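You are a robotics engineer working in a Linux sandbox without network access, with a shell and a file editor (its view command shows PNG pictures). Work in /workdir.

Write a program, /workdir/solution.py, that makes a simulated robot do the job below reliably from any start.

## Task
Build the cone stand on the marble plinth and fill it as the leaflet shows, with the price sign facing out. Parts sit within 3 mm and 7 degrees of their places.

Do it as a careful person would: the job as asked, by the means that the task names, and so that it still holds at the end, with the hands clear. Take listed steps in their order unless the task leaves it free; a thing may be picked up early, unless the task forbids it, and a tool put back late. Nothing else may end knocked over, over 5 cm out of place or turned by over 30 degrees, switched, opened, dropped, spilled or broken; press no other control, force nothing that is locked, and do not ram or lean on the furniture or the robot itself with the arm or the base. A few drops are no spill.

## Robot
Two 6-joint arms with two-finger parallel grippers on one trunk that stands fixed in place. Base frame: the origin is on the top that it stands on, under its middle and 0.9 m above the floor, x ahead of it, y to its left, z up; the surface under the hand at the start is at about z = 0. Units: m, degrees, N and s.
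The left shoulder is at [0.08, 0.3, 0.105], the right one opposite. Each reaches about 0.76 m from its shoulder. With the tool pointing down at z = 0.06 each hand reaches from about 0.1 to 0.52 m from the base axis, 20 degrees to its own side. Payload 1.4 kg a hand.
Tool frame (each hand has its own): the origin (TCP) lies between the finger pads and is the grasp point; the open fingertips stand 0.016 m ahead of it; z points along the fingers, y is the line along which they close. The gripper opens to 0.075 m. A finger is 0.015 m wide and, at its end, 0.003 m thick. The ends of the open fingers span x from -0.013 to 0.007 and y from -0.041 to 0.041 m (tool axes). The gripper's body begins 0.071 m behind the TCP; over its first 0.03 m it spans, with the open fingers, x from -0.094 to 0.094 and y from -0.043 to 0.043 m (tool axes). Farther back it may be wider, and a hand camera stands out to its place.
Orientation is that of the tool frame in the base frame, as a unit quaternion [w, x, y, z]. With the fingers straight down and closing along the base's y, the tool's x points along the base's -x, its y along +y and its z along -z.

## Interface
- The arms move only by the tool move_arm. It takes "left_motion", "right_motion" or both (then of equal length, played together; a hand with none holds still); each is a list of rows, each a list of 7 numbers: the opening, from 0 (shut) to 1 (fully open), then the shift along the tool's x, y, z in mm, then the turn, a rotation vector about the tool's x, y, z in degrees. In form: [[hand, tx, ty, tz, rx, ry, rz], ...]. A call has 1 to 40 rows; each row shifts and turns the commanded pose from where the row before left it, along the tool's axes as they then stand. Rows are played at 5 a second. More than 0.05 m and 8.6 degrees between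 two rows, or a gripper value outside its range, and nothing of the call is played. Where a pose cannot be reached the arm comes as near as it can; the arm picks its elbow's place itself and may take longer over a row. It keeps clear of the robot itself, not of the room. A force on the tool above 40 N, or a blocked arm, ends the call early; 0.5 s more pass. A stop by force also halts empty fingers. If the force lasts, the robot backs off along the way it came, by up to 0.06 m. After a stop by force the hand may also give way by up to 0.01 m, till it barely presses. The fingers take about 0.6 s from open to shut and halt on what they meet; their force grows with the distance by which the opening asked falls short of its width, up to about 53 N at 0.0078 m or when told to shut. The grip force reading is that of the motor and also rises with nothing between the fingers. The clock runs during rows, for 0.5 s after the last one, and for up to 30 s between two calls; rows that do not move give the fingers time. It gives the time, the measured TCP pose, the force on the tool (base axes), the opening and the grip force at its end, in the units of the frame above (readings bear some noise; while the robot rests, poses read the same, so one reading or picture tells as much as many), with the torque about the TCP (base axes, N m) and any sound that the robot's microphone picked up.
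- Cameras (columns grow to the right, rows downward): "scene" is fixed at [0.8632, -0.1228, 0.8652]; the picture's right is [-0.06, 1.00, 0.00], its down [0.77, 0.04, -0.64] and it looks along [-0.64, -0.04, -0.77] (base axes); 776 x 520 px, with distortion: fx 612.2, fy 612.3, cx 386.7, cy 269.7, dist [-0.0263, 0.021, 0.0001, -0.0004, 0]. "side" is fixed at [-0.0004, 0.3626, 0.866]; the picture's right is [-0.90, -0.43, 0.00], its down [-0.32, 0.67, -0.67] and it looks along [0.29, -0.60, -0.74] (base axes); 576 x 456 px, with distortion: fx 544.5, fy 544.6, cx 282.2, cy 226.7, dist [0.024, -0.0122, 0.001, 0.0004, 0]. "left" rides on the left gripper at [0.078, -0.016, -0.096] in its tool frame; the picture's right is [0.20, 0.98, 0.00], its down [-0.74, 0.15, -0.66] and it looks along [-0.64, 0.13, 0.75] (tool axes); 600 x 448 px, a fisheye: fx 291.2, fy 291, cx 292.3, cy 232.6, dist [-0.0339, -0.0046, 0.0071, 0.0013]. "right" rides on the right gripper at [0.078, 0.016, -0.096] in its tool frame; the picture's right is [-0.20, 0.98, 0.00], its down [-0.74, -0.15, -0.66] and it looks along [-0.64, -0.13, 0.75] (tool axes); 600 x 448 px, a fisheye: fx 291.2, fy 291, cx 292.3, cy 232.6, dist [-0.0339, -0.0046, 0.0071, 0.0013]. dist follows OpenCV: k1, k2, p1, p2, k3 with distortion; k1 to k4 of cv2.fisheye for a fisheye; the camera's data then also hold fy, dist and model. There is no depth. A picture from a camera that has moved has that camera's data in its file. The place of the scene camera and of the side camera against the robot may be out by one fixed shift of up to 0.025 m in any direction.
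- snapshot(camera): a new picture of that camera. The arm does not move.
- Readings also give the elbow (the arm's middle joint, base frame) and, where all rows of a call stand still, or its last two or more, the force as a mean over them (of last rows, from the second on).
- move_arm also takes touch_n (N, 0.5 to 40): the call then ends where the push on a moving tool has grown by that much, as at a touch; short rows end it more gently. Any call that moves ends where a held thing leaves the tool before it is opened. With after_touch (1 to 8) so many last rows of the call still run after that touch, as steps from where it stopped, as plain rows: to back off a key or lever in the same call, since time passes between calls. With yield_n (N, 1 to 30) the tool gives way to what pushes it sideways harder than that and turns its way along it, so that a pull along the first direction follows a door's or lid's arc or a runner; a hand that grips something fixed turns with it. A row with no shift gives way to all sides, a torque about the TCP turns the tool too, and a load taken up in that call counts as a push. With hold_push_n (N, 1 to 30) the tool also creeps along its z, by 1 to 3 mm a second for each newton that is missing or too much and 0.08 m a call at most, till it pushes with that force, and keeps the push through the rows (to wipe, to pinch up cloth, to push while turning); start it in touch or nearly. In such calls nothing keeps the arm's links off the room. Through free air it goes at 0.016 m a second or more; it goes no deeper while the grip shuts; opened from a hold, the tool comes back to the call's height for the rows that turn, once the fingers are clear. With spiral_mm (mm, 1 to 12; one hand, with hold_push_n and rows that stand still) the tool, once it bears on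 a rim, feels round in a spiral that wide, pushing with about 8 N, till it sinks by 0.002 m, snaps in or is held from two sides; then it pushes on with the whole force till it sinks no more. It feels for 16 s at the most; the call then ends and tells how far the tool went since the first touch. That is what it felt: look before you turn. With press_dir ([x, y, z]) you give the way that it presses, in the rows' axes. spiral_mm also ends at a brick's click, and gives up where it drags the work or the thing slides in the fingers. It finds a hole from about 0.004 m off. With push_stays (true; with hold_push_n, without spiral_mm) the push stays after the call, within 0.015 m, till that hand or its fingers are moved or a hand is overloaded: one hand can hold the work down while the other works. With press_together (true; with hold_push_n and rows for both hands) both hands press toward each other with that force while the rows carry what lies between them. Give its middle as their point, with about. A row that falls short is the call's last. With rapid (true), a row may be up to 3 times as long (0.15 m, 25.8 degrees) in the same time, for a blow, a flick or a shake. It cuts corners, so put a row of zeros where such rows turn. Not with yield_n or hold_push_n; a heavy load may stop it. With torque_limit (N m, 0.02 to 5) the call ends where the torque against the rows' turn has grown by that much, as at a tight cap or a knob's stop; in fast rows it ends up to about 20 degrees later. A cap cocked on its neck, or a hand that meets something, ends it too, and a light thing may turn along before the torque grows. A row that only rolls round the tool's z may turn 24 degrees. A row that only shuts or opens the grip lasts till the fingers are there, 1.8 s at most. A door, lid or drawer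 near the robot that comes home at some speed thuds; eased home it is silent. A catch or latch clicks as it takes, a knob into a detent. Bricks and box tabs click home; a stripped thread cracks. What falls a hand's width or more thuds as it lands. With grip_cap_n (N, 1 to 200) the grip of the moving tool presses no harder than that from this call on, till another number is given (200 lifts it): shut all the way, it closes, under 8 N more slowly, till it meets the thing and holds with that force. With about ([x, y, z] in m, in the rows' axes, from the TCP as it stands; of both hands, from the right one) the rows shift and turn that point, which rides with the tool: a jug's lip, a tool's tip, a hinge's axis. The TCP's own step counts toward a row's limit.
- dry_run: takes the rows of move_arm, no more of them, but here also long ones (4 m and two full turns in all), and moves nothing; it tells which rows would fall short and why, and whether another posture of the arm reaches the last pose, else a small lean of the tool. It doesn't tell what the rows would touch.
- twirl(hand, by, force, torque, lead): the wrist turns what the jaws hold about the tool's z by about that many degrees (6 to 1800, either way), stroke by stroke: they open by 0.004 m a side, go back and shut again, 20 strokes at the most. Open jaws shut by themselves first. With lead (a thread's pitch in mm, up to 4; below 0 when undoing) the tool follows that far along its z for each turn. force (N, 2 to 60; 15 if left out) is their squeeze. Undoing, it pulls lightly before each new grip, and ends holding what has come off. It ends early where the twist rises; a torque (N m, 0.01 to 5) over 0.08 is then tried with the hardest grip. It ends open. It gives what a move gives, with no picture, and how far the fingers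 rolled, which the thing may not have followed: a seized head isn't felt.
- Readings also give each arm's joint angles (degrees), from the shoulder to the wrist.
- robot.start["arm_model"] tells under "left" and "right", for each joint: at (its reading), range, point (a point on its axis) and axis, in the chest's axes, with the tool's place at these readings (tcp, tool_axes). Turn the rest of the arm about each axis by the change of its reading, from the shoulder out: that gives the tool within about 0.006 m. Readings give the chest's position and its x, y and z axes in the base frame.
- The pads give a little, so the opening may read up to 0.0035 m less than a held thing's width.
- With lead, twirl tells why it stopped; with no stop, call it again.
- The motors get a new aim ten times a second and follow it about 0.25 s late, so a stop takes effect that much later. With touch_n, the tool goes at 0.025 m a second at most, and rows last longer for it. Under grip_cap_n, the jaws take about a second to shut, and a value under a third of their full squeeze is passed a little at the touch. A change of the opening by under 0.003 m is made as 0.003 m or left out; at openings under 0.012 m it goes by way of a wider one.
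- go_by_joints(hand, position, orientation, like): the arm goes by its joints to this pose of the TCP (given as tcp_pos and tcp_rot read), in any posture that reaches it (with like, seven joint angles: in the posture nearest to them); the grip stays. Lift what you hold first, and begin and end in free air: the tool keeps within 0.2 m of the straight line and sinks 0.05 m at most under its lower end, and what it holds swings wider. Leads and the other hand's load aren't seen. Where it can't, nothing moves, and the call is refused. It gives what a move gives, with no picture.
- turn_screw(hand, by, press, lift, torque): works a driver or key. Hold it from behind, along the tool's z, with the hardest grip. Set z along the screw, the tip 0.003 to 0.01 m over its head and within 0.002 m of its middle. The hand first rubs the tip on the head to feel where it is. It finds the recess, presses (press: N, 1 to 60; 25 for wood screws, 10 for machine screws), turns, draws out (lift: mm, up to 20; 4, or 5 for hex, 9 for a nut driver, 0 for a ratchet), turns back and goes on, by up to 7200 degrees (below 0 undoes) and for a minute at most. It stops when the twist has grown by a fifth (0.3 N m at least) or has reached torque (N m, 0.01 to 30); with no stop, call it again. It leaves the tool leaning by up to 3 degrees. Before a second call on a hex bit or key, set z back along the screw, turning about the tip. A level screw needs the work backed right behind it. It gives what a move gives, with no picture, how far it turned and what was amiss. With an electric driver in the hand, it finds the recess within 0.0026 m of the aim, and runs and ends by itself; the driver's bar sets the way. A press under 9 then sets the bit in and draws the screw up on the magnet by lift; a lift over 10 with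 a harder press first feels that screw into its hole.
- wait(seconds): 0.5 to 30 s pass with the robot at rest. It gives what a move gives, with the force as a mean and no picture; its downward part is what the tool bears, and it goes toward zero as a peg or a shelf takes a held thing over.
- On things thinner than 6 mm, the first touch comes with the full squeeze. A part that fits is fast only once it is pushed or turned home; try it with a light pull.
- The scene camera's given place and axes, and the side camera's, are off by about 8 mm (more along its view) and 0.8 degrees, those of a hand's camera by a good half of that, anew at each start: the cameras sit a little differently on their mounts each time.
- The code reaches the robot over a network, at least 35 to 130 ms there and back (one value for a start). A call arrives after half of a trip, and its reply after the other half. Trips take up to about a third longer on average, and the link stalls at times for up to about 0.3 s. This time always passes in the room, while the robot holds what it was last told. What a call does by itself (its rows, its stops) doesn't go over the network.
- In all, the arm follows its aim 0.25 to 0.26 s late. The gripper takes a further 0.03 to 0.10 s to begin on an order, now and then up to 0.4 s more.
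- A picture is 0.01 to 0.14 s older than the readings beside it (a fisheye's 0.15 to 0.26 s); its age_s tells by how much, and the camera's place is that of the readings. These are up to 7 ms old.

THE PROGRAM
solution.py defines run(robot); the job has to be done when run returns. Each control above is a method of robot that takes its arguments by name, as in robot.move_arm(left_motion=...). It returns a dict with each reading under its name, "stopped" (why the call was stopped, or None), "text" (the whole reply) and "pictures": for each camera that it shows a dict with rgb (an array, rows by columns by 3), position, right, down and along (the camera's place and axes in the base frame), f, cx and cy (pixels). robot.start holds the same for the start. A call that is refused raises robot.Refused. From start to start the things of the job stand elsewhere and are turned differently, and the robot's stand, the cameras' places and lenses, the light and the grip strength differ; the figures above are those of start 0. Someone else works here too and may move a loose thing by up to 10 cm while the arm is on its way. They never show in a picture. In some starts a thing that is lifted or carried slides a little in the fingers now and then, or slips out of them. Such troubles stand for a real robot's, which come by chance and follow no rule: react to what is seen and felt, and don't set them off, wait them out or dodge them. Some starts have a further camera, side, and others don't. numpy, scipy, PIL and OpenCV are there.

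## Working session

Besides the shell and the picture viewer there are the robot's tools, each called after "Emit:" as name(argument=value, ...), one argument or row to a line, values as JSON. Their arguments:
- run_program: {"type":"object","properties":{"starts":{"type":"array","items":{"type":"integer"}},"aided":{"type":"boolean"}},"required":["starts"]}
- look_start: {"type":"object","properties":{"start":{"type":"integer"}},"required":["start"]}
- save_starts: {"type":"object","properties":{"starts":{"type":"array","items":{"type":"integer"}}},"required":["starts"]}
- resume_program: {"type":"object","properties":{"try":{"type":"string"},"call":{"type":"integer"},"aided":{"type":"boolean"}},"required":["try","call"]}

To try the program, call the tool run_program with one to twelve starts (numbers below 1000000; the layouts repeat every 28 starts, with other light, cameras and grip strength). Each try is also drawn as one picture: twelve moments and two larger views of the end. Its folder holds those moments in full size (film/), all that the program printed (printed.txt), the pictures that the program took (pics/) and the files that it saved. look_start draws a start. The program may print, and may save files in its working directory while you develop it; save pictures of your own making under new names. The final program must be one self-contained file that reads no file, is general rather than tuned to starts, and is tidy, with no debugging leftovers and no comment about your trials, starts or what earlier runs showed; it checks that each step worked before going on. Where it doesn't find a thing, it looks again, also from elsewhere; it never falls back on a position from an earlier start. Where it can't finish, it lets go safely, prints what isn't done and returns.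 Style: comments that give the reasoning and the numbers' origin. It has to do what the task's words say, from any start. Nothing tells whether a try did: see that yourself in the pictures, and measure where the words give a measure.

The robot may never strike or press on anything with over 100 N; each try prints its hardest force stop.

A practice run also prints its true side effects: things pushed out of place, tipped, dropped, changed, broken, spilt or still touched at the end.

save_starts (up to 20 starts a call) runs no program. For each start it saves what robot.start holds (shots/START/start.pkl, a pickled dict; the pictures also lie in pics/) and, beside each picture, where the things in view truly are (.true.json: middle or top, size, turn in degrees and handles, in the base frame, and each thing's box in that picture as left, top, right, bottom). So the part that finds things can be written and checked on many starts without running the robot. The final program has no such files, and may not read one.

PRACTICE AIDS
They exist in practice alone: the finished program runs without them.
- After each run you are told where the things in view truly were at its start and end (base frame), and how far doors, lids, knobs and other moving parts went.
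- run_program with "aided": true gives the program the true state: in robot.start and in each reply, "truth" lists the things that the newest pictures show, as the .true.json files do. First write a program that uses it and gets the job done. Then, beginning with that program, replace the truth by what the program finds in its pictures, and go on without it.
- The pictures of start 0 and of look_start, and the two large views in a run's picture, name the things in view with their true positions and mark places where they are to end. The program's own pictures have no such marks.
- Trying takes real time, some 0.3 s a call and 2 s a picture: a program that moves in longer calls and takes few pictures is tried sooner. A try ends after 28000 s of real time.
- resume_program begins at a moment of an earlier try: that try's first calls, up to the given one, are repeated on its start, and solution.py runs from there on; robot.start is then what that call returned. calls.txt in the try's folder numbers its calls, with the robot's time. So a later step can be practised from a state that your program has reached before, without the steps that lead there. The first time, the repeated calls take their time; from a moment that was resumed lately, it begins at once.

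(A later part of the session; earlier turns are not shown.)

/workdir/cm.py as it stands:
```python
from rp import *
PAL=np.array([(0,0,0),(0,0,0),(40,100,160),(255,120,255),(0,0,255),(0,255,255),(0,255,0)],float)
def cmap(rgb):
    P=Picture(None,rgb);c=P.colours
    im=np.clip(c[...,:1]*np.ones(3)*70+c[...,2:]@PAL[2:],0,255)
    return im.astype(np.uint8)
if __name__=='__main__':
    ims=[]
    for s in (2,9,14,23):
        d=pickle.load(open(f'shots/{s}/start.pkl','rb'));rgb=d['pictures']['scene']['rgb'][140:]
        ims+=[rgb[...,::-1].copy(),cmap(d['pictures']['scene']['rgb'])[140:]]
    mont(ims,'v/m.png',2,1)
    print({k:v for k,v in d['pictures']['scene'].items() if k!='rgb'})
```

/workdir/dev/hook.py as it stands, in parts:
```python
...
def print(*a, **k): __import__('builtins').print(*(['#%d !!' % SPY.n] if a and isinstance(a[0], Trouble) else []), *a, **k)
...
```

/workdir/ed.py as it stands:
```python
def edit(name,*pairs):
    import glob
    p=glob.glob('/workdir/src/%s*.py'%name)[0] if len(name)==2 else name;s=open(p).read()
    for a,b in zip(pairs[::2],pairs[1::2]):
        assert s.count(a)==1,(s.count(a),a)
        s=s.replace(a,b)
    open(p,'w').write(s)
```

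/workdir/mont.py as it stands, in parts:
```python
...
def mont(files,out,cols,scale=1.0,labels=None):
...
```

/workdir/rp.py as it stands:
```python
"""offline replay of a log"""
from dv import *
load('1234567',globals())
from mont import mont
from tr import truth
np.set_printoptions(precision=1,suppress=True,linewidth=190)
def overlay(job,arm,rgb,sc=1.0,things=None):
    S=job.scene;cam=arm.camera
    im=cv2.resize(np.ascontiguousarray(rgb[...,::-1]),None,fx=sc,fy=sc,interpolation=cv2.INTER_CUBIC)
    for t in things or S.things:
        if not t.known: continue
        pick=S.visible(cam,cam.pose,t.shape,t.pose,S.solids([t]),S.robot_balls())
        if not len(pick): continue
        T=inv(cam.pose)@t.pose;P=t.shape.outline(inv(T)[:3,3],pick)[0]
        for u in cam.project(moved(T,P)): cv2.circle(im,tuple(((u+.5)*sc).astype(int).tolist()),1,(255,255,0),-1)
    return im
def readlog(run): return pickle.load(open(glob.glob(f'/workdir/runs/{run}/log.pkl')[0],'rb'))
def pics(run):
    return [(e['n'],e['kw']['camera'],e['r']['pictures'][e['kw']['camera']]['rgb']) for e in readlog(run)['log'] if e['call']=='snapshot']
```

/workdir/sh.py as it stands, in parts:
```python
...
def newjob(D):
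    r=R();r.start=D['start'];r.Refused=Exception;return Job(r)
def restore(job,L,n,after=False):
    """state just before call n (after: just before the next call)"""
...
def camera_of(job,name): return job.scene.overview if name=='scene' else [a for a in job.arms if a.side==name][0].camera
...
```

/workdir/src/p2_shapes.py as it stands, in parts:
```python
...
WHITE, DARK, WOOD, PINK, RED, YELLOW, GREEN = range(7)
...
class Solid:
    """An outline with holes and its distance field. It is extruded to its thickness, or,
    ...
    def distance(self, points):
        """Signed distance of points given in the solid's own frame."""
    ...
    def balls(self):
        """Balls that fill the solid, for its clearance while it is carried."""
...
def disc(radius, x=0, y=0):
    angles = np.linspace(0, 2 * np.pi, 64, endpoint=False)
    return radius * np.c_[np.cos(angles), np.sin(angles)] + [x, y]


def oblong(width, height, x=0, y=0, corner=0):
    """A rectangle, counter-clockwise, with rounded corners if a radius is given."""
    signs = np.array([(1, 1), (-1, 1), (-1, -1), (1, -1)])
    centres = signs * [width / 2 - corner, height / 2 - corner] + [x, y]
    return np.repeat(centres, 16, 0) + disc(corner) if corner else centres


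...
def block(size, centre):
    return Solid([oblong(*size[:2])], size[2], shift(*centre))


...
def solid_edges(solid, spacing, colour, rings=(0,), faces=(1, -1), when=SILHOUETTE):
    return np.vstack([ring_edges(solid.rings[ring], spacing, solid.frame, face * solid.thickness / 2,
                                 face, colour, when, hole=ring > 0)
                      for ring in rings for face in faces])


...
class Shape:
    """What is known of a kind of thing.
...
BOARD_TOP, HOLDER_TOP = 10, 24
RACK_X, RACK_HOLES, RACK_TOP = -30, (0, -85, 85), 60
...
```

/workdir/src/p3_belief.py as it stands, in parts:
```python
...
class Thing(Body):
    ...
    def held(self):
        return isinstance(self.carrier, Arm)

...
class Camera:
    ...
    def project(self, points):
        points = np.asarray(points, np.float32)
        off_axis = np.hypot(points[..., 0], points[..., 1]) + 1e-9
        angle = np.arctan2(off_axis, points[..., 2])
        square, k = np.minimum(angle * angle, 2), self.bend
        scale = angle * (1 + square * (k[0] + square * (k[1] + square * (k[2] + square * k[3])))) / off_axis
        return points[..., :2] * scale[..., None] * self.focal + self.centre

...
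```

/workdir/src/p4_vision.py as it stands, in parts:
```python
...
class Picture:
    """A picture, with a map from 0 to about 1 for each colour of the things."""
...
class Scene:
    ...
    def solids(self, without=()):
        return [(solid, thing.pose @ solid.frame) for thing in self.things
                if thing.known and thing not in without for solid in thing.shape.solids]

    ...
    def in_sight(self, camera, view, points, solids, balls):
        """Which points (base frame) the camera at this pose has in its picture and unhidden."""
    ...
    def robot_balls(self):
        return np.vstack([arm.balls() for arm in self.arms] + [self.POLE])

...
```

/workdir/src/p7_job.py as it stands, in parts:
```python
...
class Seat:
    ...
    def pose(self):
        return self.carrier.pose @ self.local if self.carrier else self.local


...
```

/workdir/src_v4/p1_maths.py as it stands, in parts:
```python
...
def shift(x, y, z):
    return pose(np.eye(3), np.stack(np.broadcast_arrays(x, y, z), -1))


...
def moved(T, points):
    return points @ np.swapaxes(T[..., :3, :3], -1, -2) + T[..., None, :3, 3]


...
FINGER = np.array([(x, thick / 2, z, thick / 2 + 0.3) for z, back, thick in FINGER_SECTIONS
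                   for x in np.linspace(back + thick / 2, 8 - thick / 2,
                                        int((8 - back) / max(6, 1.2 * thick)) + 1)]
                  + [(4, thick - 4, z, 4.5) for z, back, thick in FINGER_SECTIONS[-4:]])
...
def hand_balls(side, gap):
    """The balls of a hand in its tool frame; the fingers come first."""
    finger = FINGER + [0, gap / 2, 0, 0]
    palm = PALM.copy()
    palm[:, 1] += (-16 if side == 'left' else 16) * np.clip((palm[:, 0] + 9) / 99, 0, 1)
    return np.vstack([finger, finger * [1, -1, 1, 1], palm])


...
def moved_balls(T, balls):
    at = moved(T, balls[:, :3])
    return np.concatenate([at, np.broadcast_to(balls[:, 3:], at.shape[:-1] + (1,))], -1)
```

```bash
cd /workdir; export OMP_NUM_THREADS=1 OPENBLAS_NUM_THREADS=1; python sh.py 013_start243 184 254 279 355 544 550; python - <<'E'
from sh import *
D=readlog('013_start243');L=D['log'];job=newjob(D);S=job.scene
for n,side in ((189,1),(257,0),(282,1),(358,0),(420,0),(442,0)):
    restore(job,L,n,True);a=job.arms[side]
    B=a.balls();nf=len(FINGER)
    out=[(float((B[:,2]-B[:,3]).min()),'table',int((B[:,2]-B[:,3]).argmin()))]
    for t in S.things:
        if t.known and t is not a.held:
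            for i,s in enumerate(t.shape.solids):
                d=s.distance(moved(inv(t.pose@s.frame),B[:,:3]))-B[:,3];out.append((d.min(),t.name+str(i),int(d.argmin())))
    print(n,nf,len(hand_balls('left',0)),[(round(float(d),1),nm,i,hand_balls(a.side,a.gap)[i].round(0).tolist() if i<len(hand_balls('left',0)) else None) for d,nm,i in sorted(out)[:3]])
    if a.held: b=moved_balls(a.held.pose,a.held.shape.balls);print('  load low',(b[:,2]-b[:,3]).min())
E
```

```text
189 39 98 [(-8.4, 'table', 98, None), (2.0, 'red cone0', 41, [-5.0, -35.0, 8.0, 2.0]), (3.0, 'cone board0', 39, [-0.0, -35.0, 14.0, 2.0])]
257 39 98 [(-10.0, 'table', 98, None), (1.5, 'yellow cone0', 2, [-5.0, 35.0, 8.0, 2.0]), (2.2, 'cone board1', 39, [-0.0, -35.0, 14.0, 2.0])]
282 39 98 [(-8.2, 'table', 98, None), (33.2, 'shelf0', 80, [-74.0, 25.0, -78.0, 18.0]), (37.9, 'plinth0', 31, [-80.0, 33.0, -58.0, 12.0])]
  load low 27.05966505755984
358 39 98 [(-10.2, 'table', 98, None), (1.0, 'yellow cone0', 40, [6.0, -35.0, 14.0, 2.0]), (1.6, 'cone board1', 0, [-0.0, 35.0, 14.0, 2.0])]
420 39 98 [(-10.2, 'table', 98, None), (1.2, 'yellow cone0', 2, [-5.0, 35.0, 8.0, 2.0]), (2.5, 'cone board1', 39, [-0.0, -35.0, 14.0, 2.0])]
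442 39 98 [(-10.2, 'table', 98, None), (-0.0, 'cone board1', 0, [-0.0, 35.0, 14.0, 2.0]), (0.6, 'cone board0', 39, [-0.0, -35.0, 14.0, 2.0])]
```

View /workdir/v/m.png

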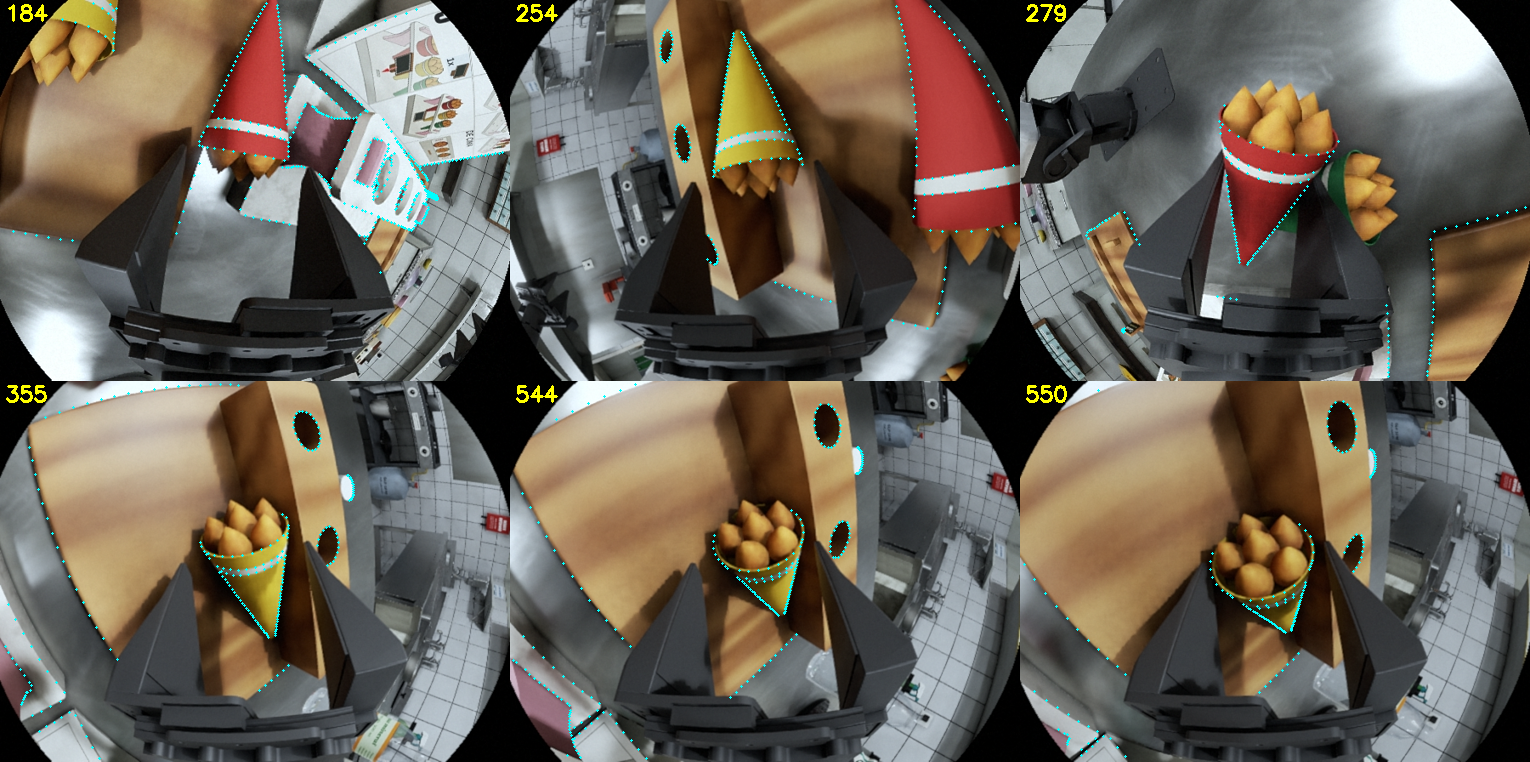

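```bash
cd /workdir; export OMP_NUM_THREADS=1 OPENBLAS_NUM_THREADS=1; cp -r src src_v5; cat > t27.py <<'E'
"""all edges of the boards over pictures"""
from sh import *
D=readlog(sys.argv[1]);L=D['log'];job=newjob(D);S=job.scene;ims=[]
for n in map(int,sys.argv[2:]):
    restore(job,L,n,True);c=L[n-1]['kw']['camera'];rgb=L[n-1]['r']['pictures'][c]['rgb'];cam=camera_of(job,c);sc=2.2
    im=cv2.resize(np.ascontiguousarray(rgb[...,::-1]),None,fx=sc,fy=sc,interpolation=cv2.INTER_CUBIC);us=[]
    for t in (job.parts_board,job.cone_board):
        for s in t.shape.solids:
            P=moved(t.pose,solid_edges(s,4,0,range(len(s.rings)))[:,:3]);P=P[S.in_sight(cam,cam.pose,P,S.solids(),S.robot_balls())]
            for u in cam.project(moved(inv(cam.pose),P)): cv2.circle(im,tuple(((u+.5)*sc).astype(int).tolist()),1,(255,255,0),-1);us.append(u)
    ims.append(cv2.getRectSubPix(im,(800,700),tuple((np.median(us,0)*sc).tolist())))
mont(ims,'v/m.png',2)
E
python t27.py 013_start232 406 409 414 426
```

```text
(no output)
```

View /workdir/v/m.png

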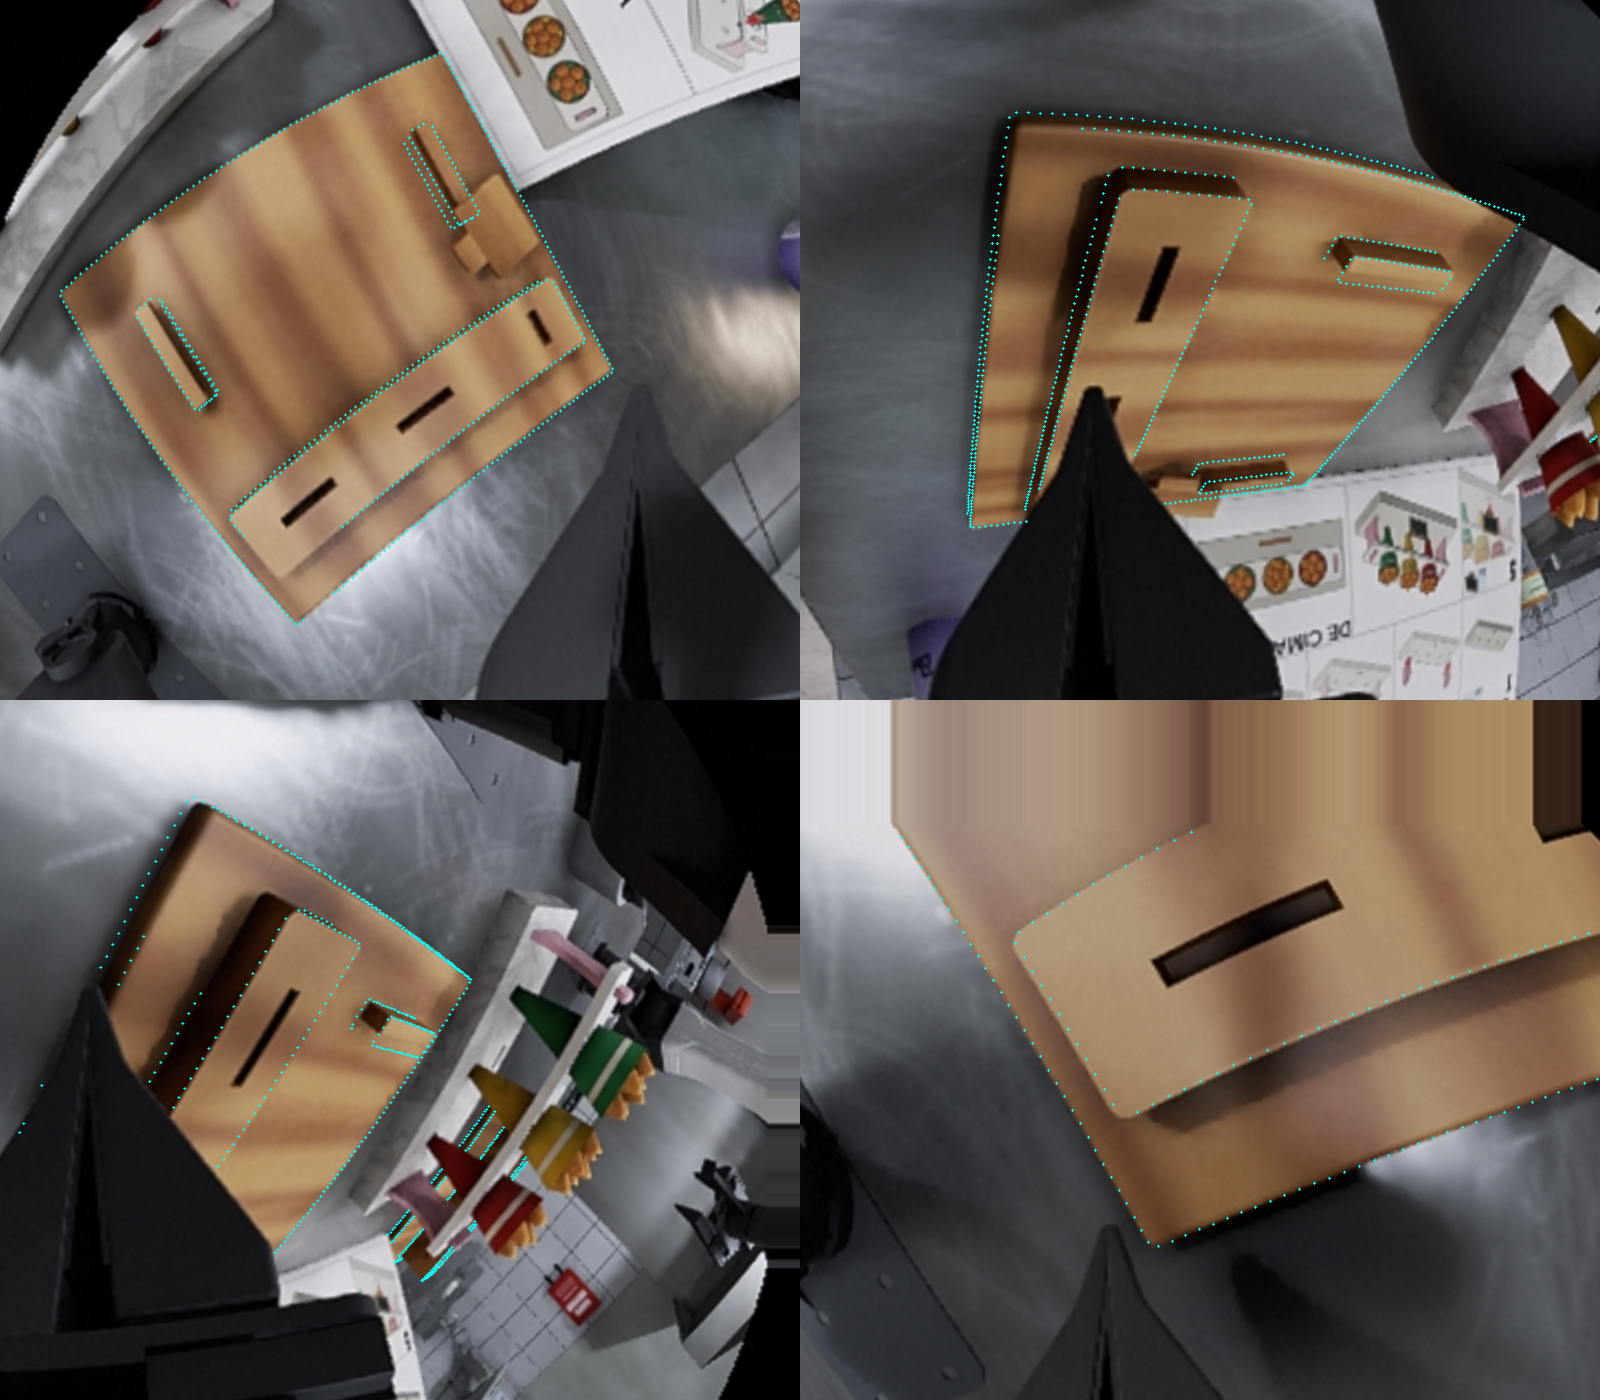

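```bash
cd /workdir; export OMP_NUM_THREADS=1 OPENBLAS_NUM_THREADS=1; cat > t28.py <<'E'
from sh import *
D=readlog(sys.argv[1]);L=D['log'];job=newjob(D);S=job.scene;ims=[]
for n in map(int,sys.argv[2:]):
    restore(job,L,n,True);c=L[n-1]['kw']['camera'];rgb=L[n-1]['r']['pictures'][c]['rgb'];cam=camera_of(job,c)
    P=Picture(cam,rgb)
    sh=np.log(norm(P.rgb,axis=2)+60)
    def slope(s):
        b=cv2.GaussianBlur(sh,(0,0),s);return np.hypot(*np.gradient(b))
    a,b=slope(.7),slope(2.5)
    ims+=[rgb[...,::-1].copy()]+[cv2.cvtColor(np.clip(m*255,0,255).astype(np.uint8),cv2.COLOR_GRAY2BGR) for m in (a/0.08,(a-1.2*b)/0.03)]
ims=[cv2.resize(i,(660,493)) for i in ims]
mont(ims,'v/m.png',3)
E
python t28.py 013_start232 404 406 399
```

```text
(no output)
```

View /workdir/v/m.png

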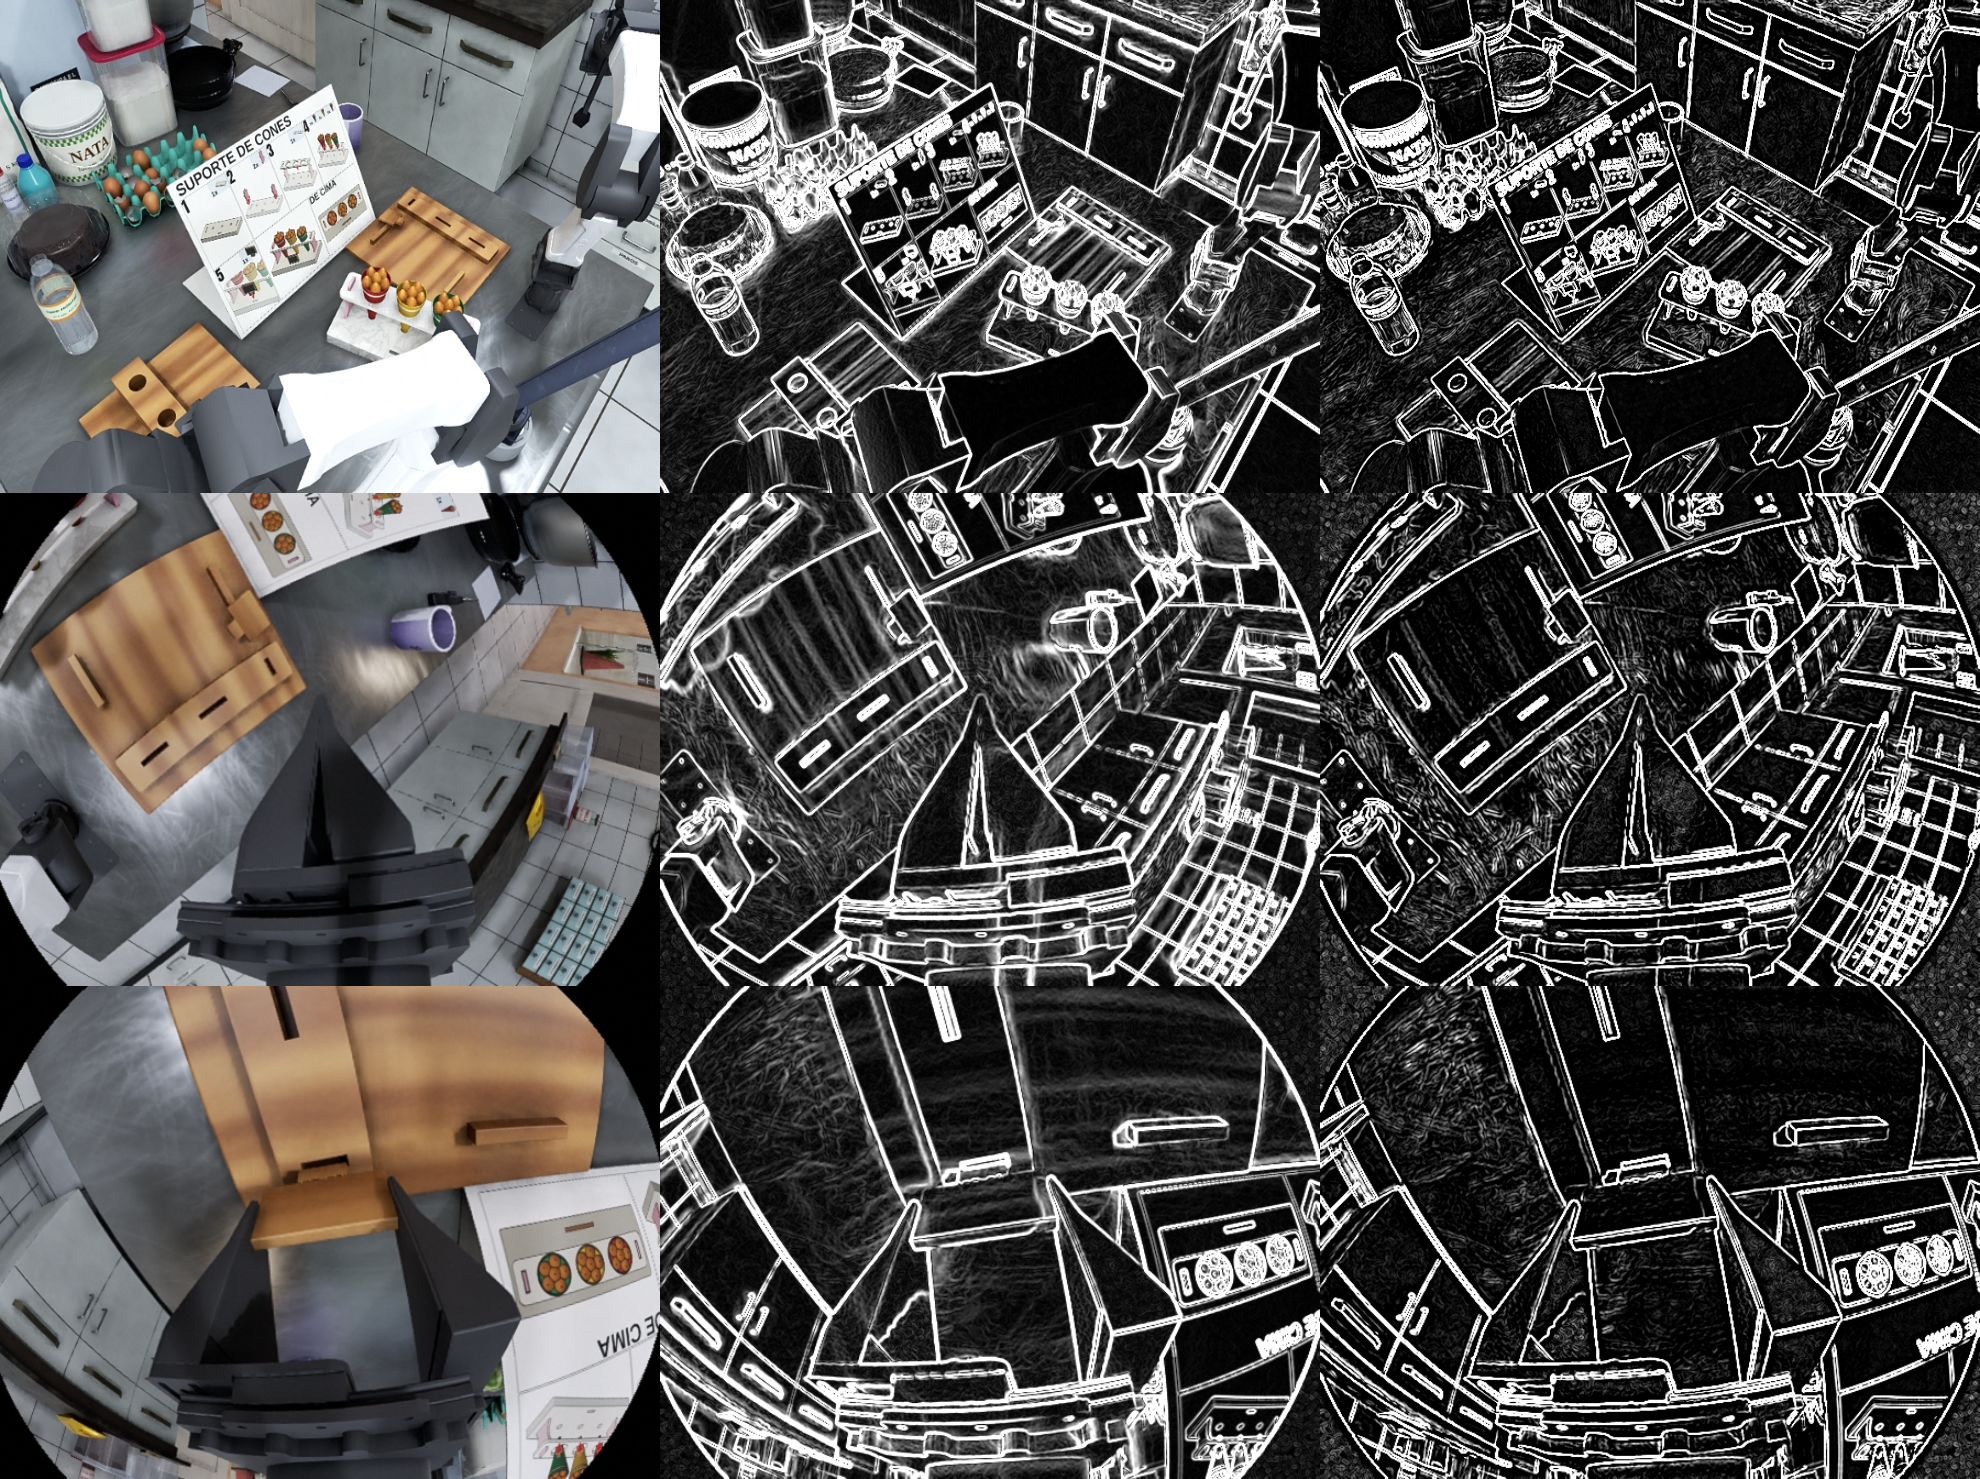

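```bash
cd /workdir; export OMP_NUM_THREADS=1 OPENBLAS_NUM_THREADS=1; cat ed.py; python - <<'E'
from ed import edit
edit('p1','import collections\n','import collections\nimport copy\n')
edit('p2','''    rests: the poses in which it lies or stands on a surface at z = 0.
''','''    edges: the samples that are fitted to pictures; those that are telling fix its size.
    creases: points along all edges of its solids, fitted or not.
    rests: the poses in which it lies or stands on a surface at z = 0.
''',
'''        self.balls = solids[0].balls()
''','''        self.balls = solids[0].balls()
        self.creases = np.vstack([np.zeros((0, 3))] + [solid_edges(solid, 1.5, colour, range(len(solid.rings)))[:, :3]
                                                       for solid in solids if solid.thickness])
''',
'''    return Shape(WOOD, [base, block((50, 250, 14), (70, 0, 17))]
                 + [block((70, 16, 14), (-50, y, 17)) for y in (-95, 95)],
''','''    holder = Solid([oblong(50, 250, corner=3), oblong(26, 8, 0, 100), oblong(8, 42, 0, 10), oblong(8, 42, 0, -80)],
                   14, shift(70, 0, 17))
    return Shape(WOOD, [base, holder] + [block((70, 10, 14), (-50, y, 17)) for y in (-95, 95)],
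''',
'''    base, rack = block((260, 280, BOARD_TOP), (0, 0, BOARD_TOP / 2)), block((56, 250, 50), (RACK_X, 0, 35))
''','''    base = block((260, 280, BOARD_TOP), (0, 0, BOARD_TOP / 2))
    rack = Solid([oblong(56, 250)] + [disc(14.5, 0, y) for y in RACK_HOLES], 50, shift(RACK_X, 0, 35))
''')
E
python t27.py 013_start232 406 426 46 44
```

```text
def edit(name,*pairs):
    import glob
    p=glob.glob('/workdir/src/%s*.py'%name)[0] if len(name)==2 else name;s=open(p).read()
    for a,b in zip(pairs[::2],pairs[1::2]):
        assert s.count(a)==1,(s.count(a),a)
        s=s.replace(a,b)
    open(p,'w').write(s)Traceback (most recent call last):
  File "/workdir/t27.py", line 5, in <module>
    restore(job,L,n,True);c=L[n-1]['kw']['camera'];rgb=L[n-1]['r']['pictures'][c]['rgb'];cam=camera_of(job,c);sc=2.2
                            ~~~~~~~~~~~~^^^^^^^^^^
KeyError: 'camera'
```

```bash
cd /workdir; grep -n 'cobo+' runs/013_start232/printed.txt | head -5;  grep -n 'pabo+' runs/013_start232/printed.txt | head -5
```

```text
12:#38 177s look l cobo+111/115(4)
13:#40 186s look l cobo+138/140(3)
14:#43 196s look l pl+97/105(2) cobo+145/145(2)
19:#57 266s look r pl+122/123(3) pabo+51/53(3)
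20:#60 282s look r pl+146/147(1) pabo+75/84(3)
21:#64 303s look r pl+21/21(1) pabo+54/57(3)
164:#363 1052s look r pl+63/66(1) pabo+74/82(4) prsi?10/22(3)>14/19(46)>0/0(-1)>0/0(-1) | slid [-0. -0. -0.  0.  0.  0.] sd [1.3 0.7 1.5 0.6 2.5 0.8]
165:#365 1054s look r pl+62/63(1) pabo+75/80(2) prsi-5/22(2)>9/19(27)>0/4(-1)>0/2(-1) | slid [-0. -0. -0.  0.  0.  0.] sd [1.3 0.7 1.5 0.6 2.5 0.8]
```

```bash
cd /workdir; export OMP_NUM_THREADS=1 OPENBLAS_NUM_THREADS=1; python t27.py 013_start232 406 426 40 43; sed -n 150,184p runs/013_start232/printed.txt | cut -c1-230
```

```text
#337 975s look l pl+49/49(0) grco+79/83(0)
#343 1008s look r pl+55/72(1) grco+54/71(5)
#343 1008s sits green cone True [ 0.3  0.9 -0.3 -0.4  0.  -0. ]
#345 1016s look r prsi+110/124(3)
#345 1016s plan price sign 3.7 right via 1s
#345 1016s PICK price sign right at [ 408.8 -323.1   36.3] grasp [ 0.  0. 18.] y [0. 1. 0.] z [ 0.  0. -1.] w 6.0 tool z [-0.  0. -1.] lift 28
#348 1027s look r prsi+29/35(0)
#350 1030s look r prsi+27/37(3)
#355 1036s look r prsi+30/38(1)
#358 1039s look r prsi+32/38(1)
#361 1044s look r prsi+15/22(1) local [-0.7 -0.1 17.9] | slid [ 0.  0.  0. -0. -0.  0.] sd [0.9 0.7 1.1 0.6 1.2 0.8]
#361 1044s   held gap 5.0 grip 57
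#361 1044s plan price sign 3.7 right via 0s
#361 1044s PLACE price sign stopover [ 408.2 -322.9   36. ] release 0
#363 1052s look r pl+63/66(1) pabo+74/82(4) prsi?10/22(3)>14/19(46)>0/0(-1)>0/0(-1) | slid [-0. -0. -0.  0.  0.  0.] sd [1.3 0.7 1.5 0.6 2.5 0.8]
#365 1054s look r pl+62/63(1) pabo+75/80(2) prsi-5/22(2)>9/19(27)>0/4(-1)>0/2(-1) | slid [-0. -0. -0.  0.  0.  0.] sd [1.3 0.7 1.5 0.6 2.5 0.8]
#365 1054s WATCH
#368 1072s look l pl+25/26(1) prsi+35/72(3)>68/76(66) | slid [ -0.3  -0.4 -13.2  -0.1   0.3   0.9] sd [1.3 0.9 0.9 0.6 0.7 0.6]
#372 1076s look r pl+63/64(2) pabo+71/81(2) prsi?15/19(2) | slid [ -0.5  -0.4 -13.3  -0.1   0.3   0.9] sd [1.4 0.8 1.1 0.6 0.7 0.6]
#373 1076s look l pl+25/27(1) pabo+50/56(1) prsi+66/80(5) | slid [ -0.9  -0.2 -14.4   0.1   0.6   0.9] sd [1.1 0.8 0.8 0.5 0.5 0.4]
#378 1085s   inserted to 2.1
#379 1085s look r pl+62/62(0) pabo+73/76(1) prsi?17/18(3) | slid [ -0.9  -0.2 -14.4   0.1   0.6   0.9] sd [1.5 0.9 1.3 0.5 1.7 0.4]
#380 1085s look l pl+25/27(1) pabo+50/55(0) prsi+49/62(2) | slid [ -1.3  -0.3 -15.   -0.    0.8   0.9] sd [1.1 0.8 0.8 0.4 0.6 0.4]
#385 1108s look r pl+73/74(0) prsi?19/50(8)>24/63(8)>11/65(405)
#387 1116s look r prsi+83/99(2)
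#387 1116s plan price sign 0.7 right direct 0s
#387 1116s PICK price sign right at [ 406.8 -323.5   35.1] grasp [ 0.  0. 20.] y [1. 0. 0.] z [ 0.  0. -1.] w 57.0 tool z [ 0.  0. -1.] lift 28
#390 1123s look r prsi+59/62(7)
#392 1125s look r prsi+55/64(3)
#396 1130s look r prsi+64/70(1)
#399 1135s look r prsi+52/58(1) local [-0.9 -0.1 18. ] | slid [ 0.  0.  0. -0.  0.  0.] sd [0.7 0.9 0.9 0.5 0.8 0.7]
#399 1135s   held gap 57.1 grip 57
#399 1135s plan price sign 0.9 right direct 0s
#399 1135s PLACE price sign goal [207.8  13.9  34.5] release 7
   #400 TEXT ['stopped in row 23 (right hand): the held thing left the tool; the commanded pose is now the measured one']
```

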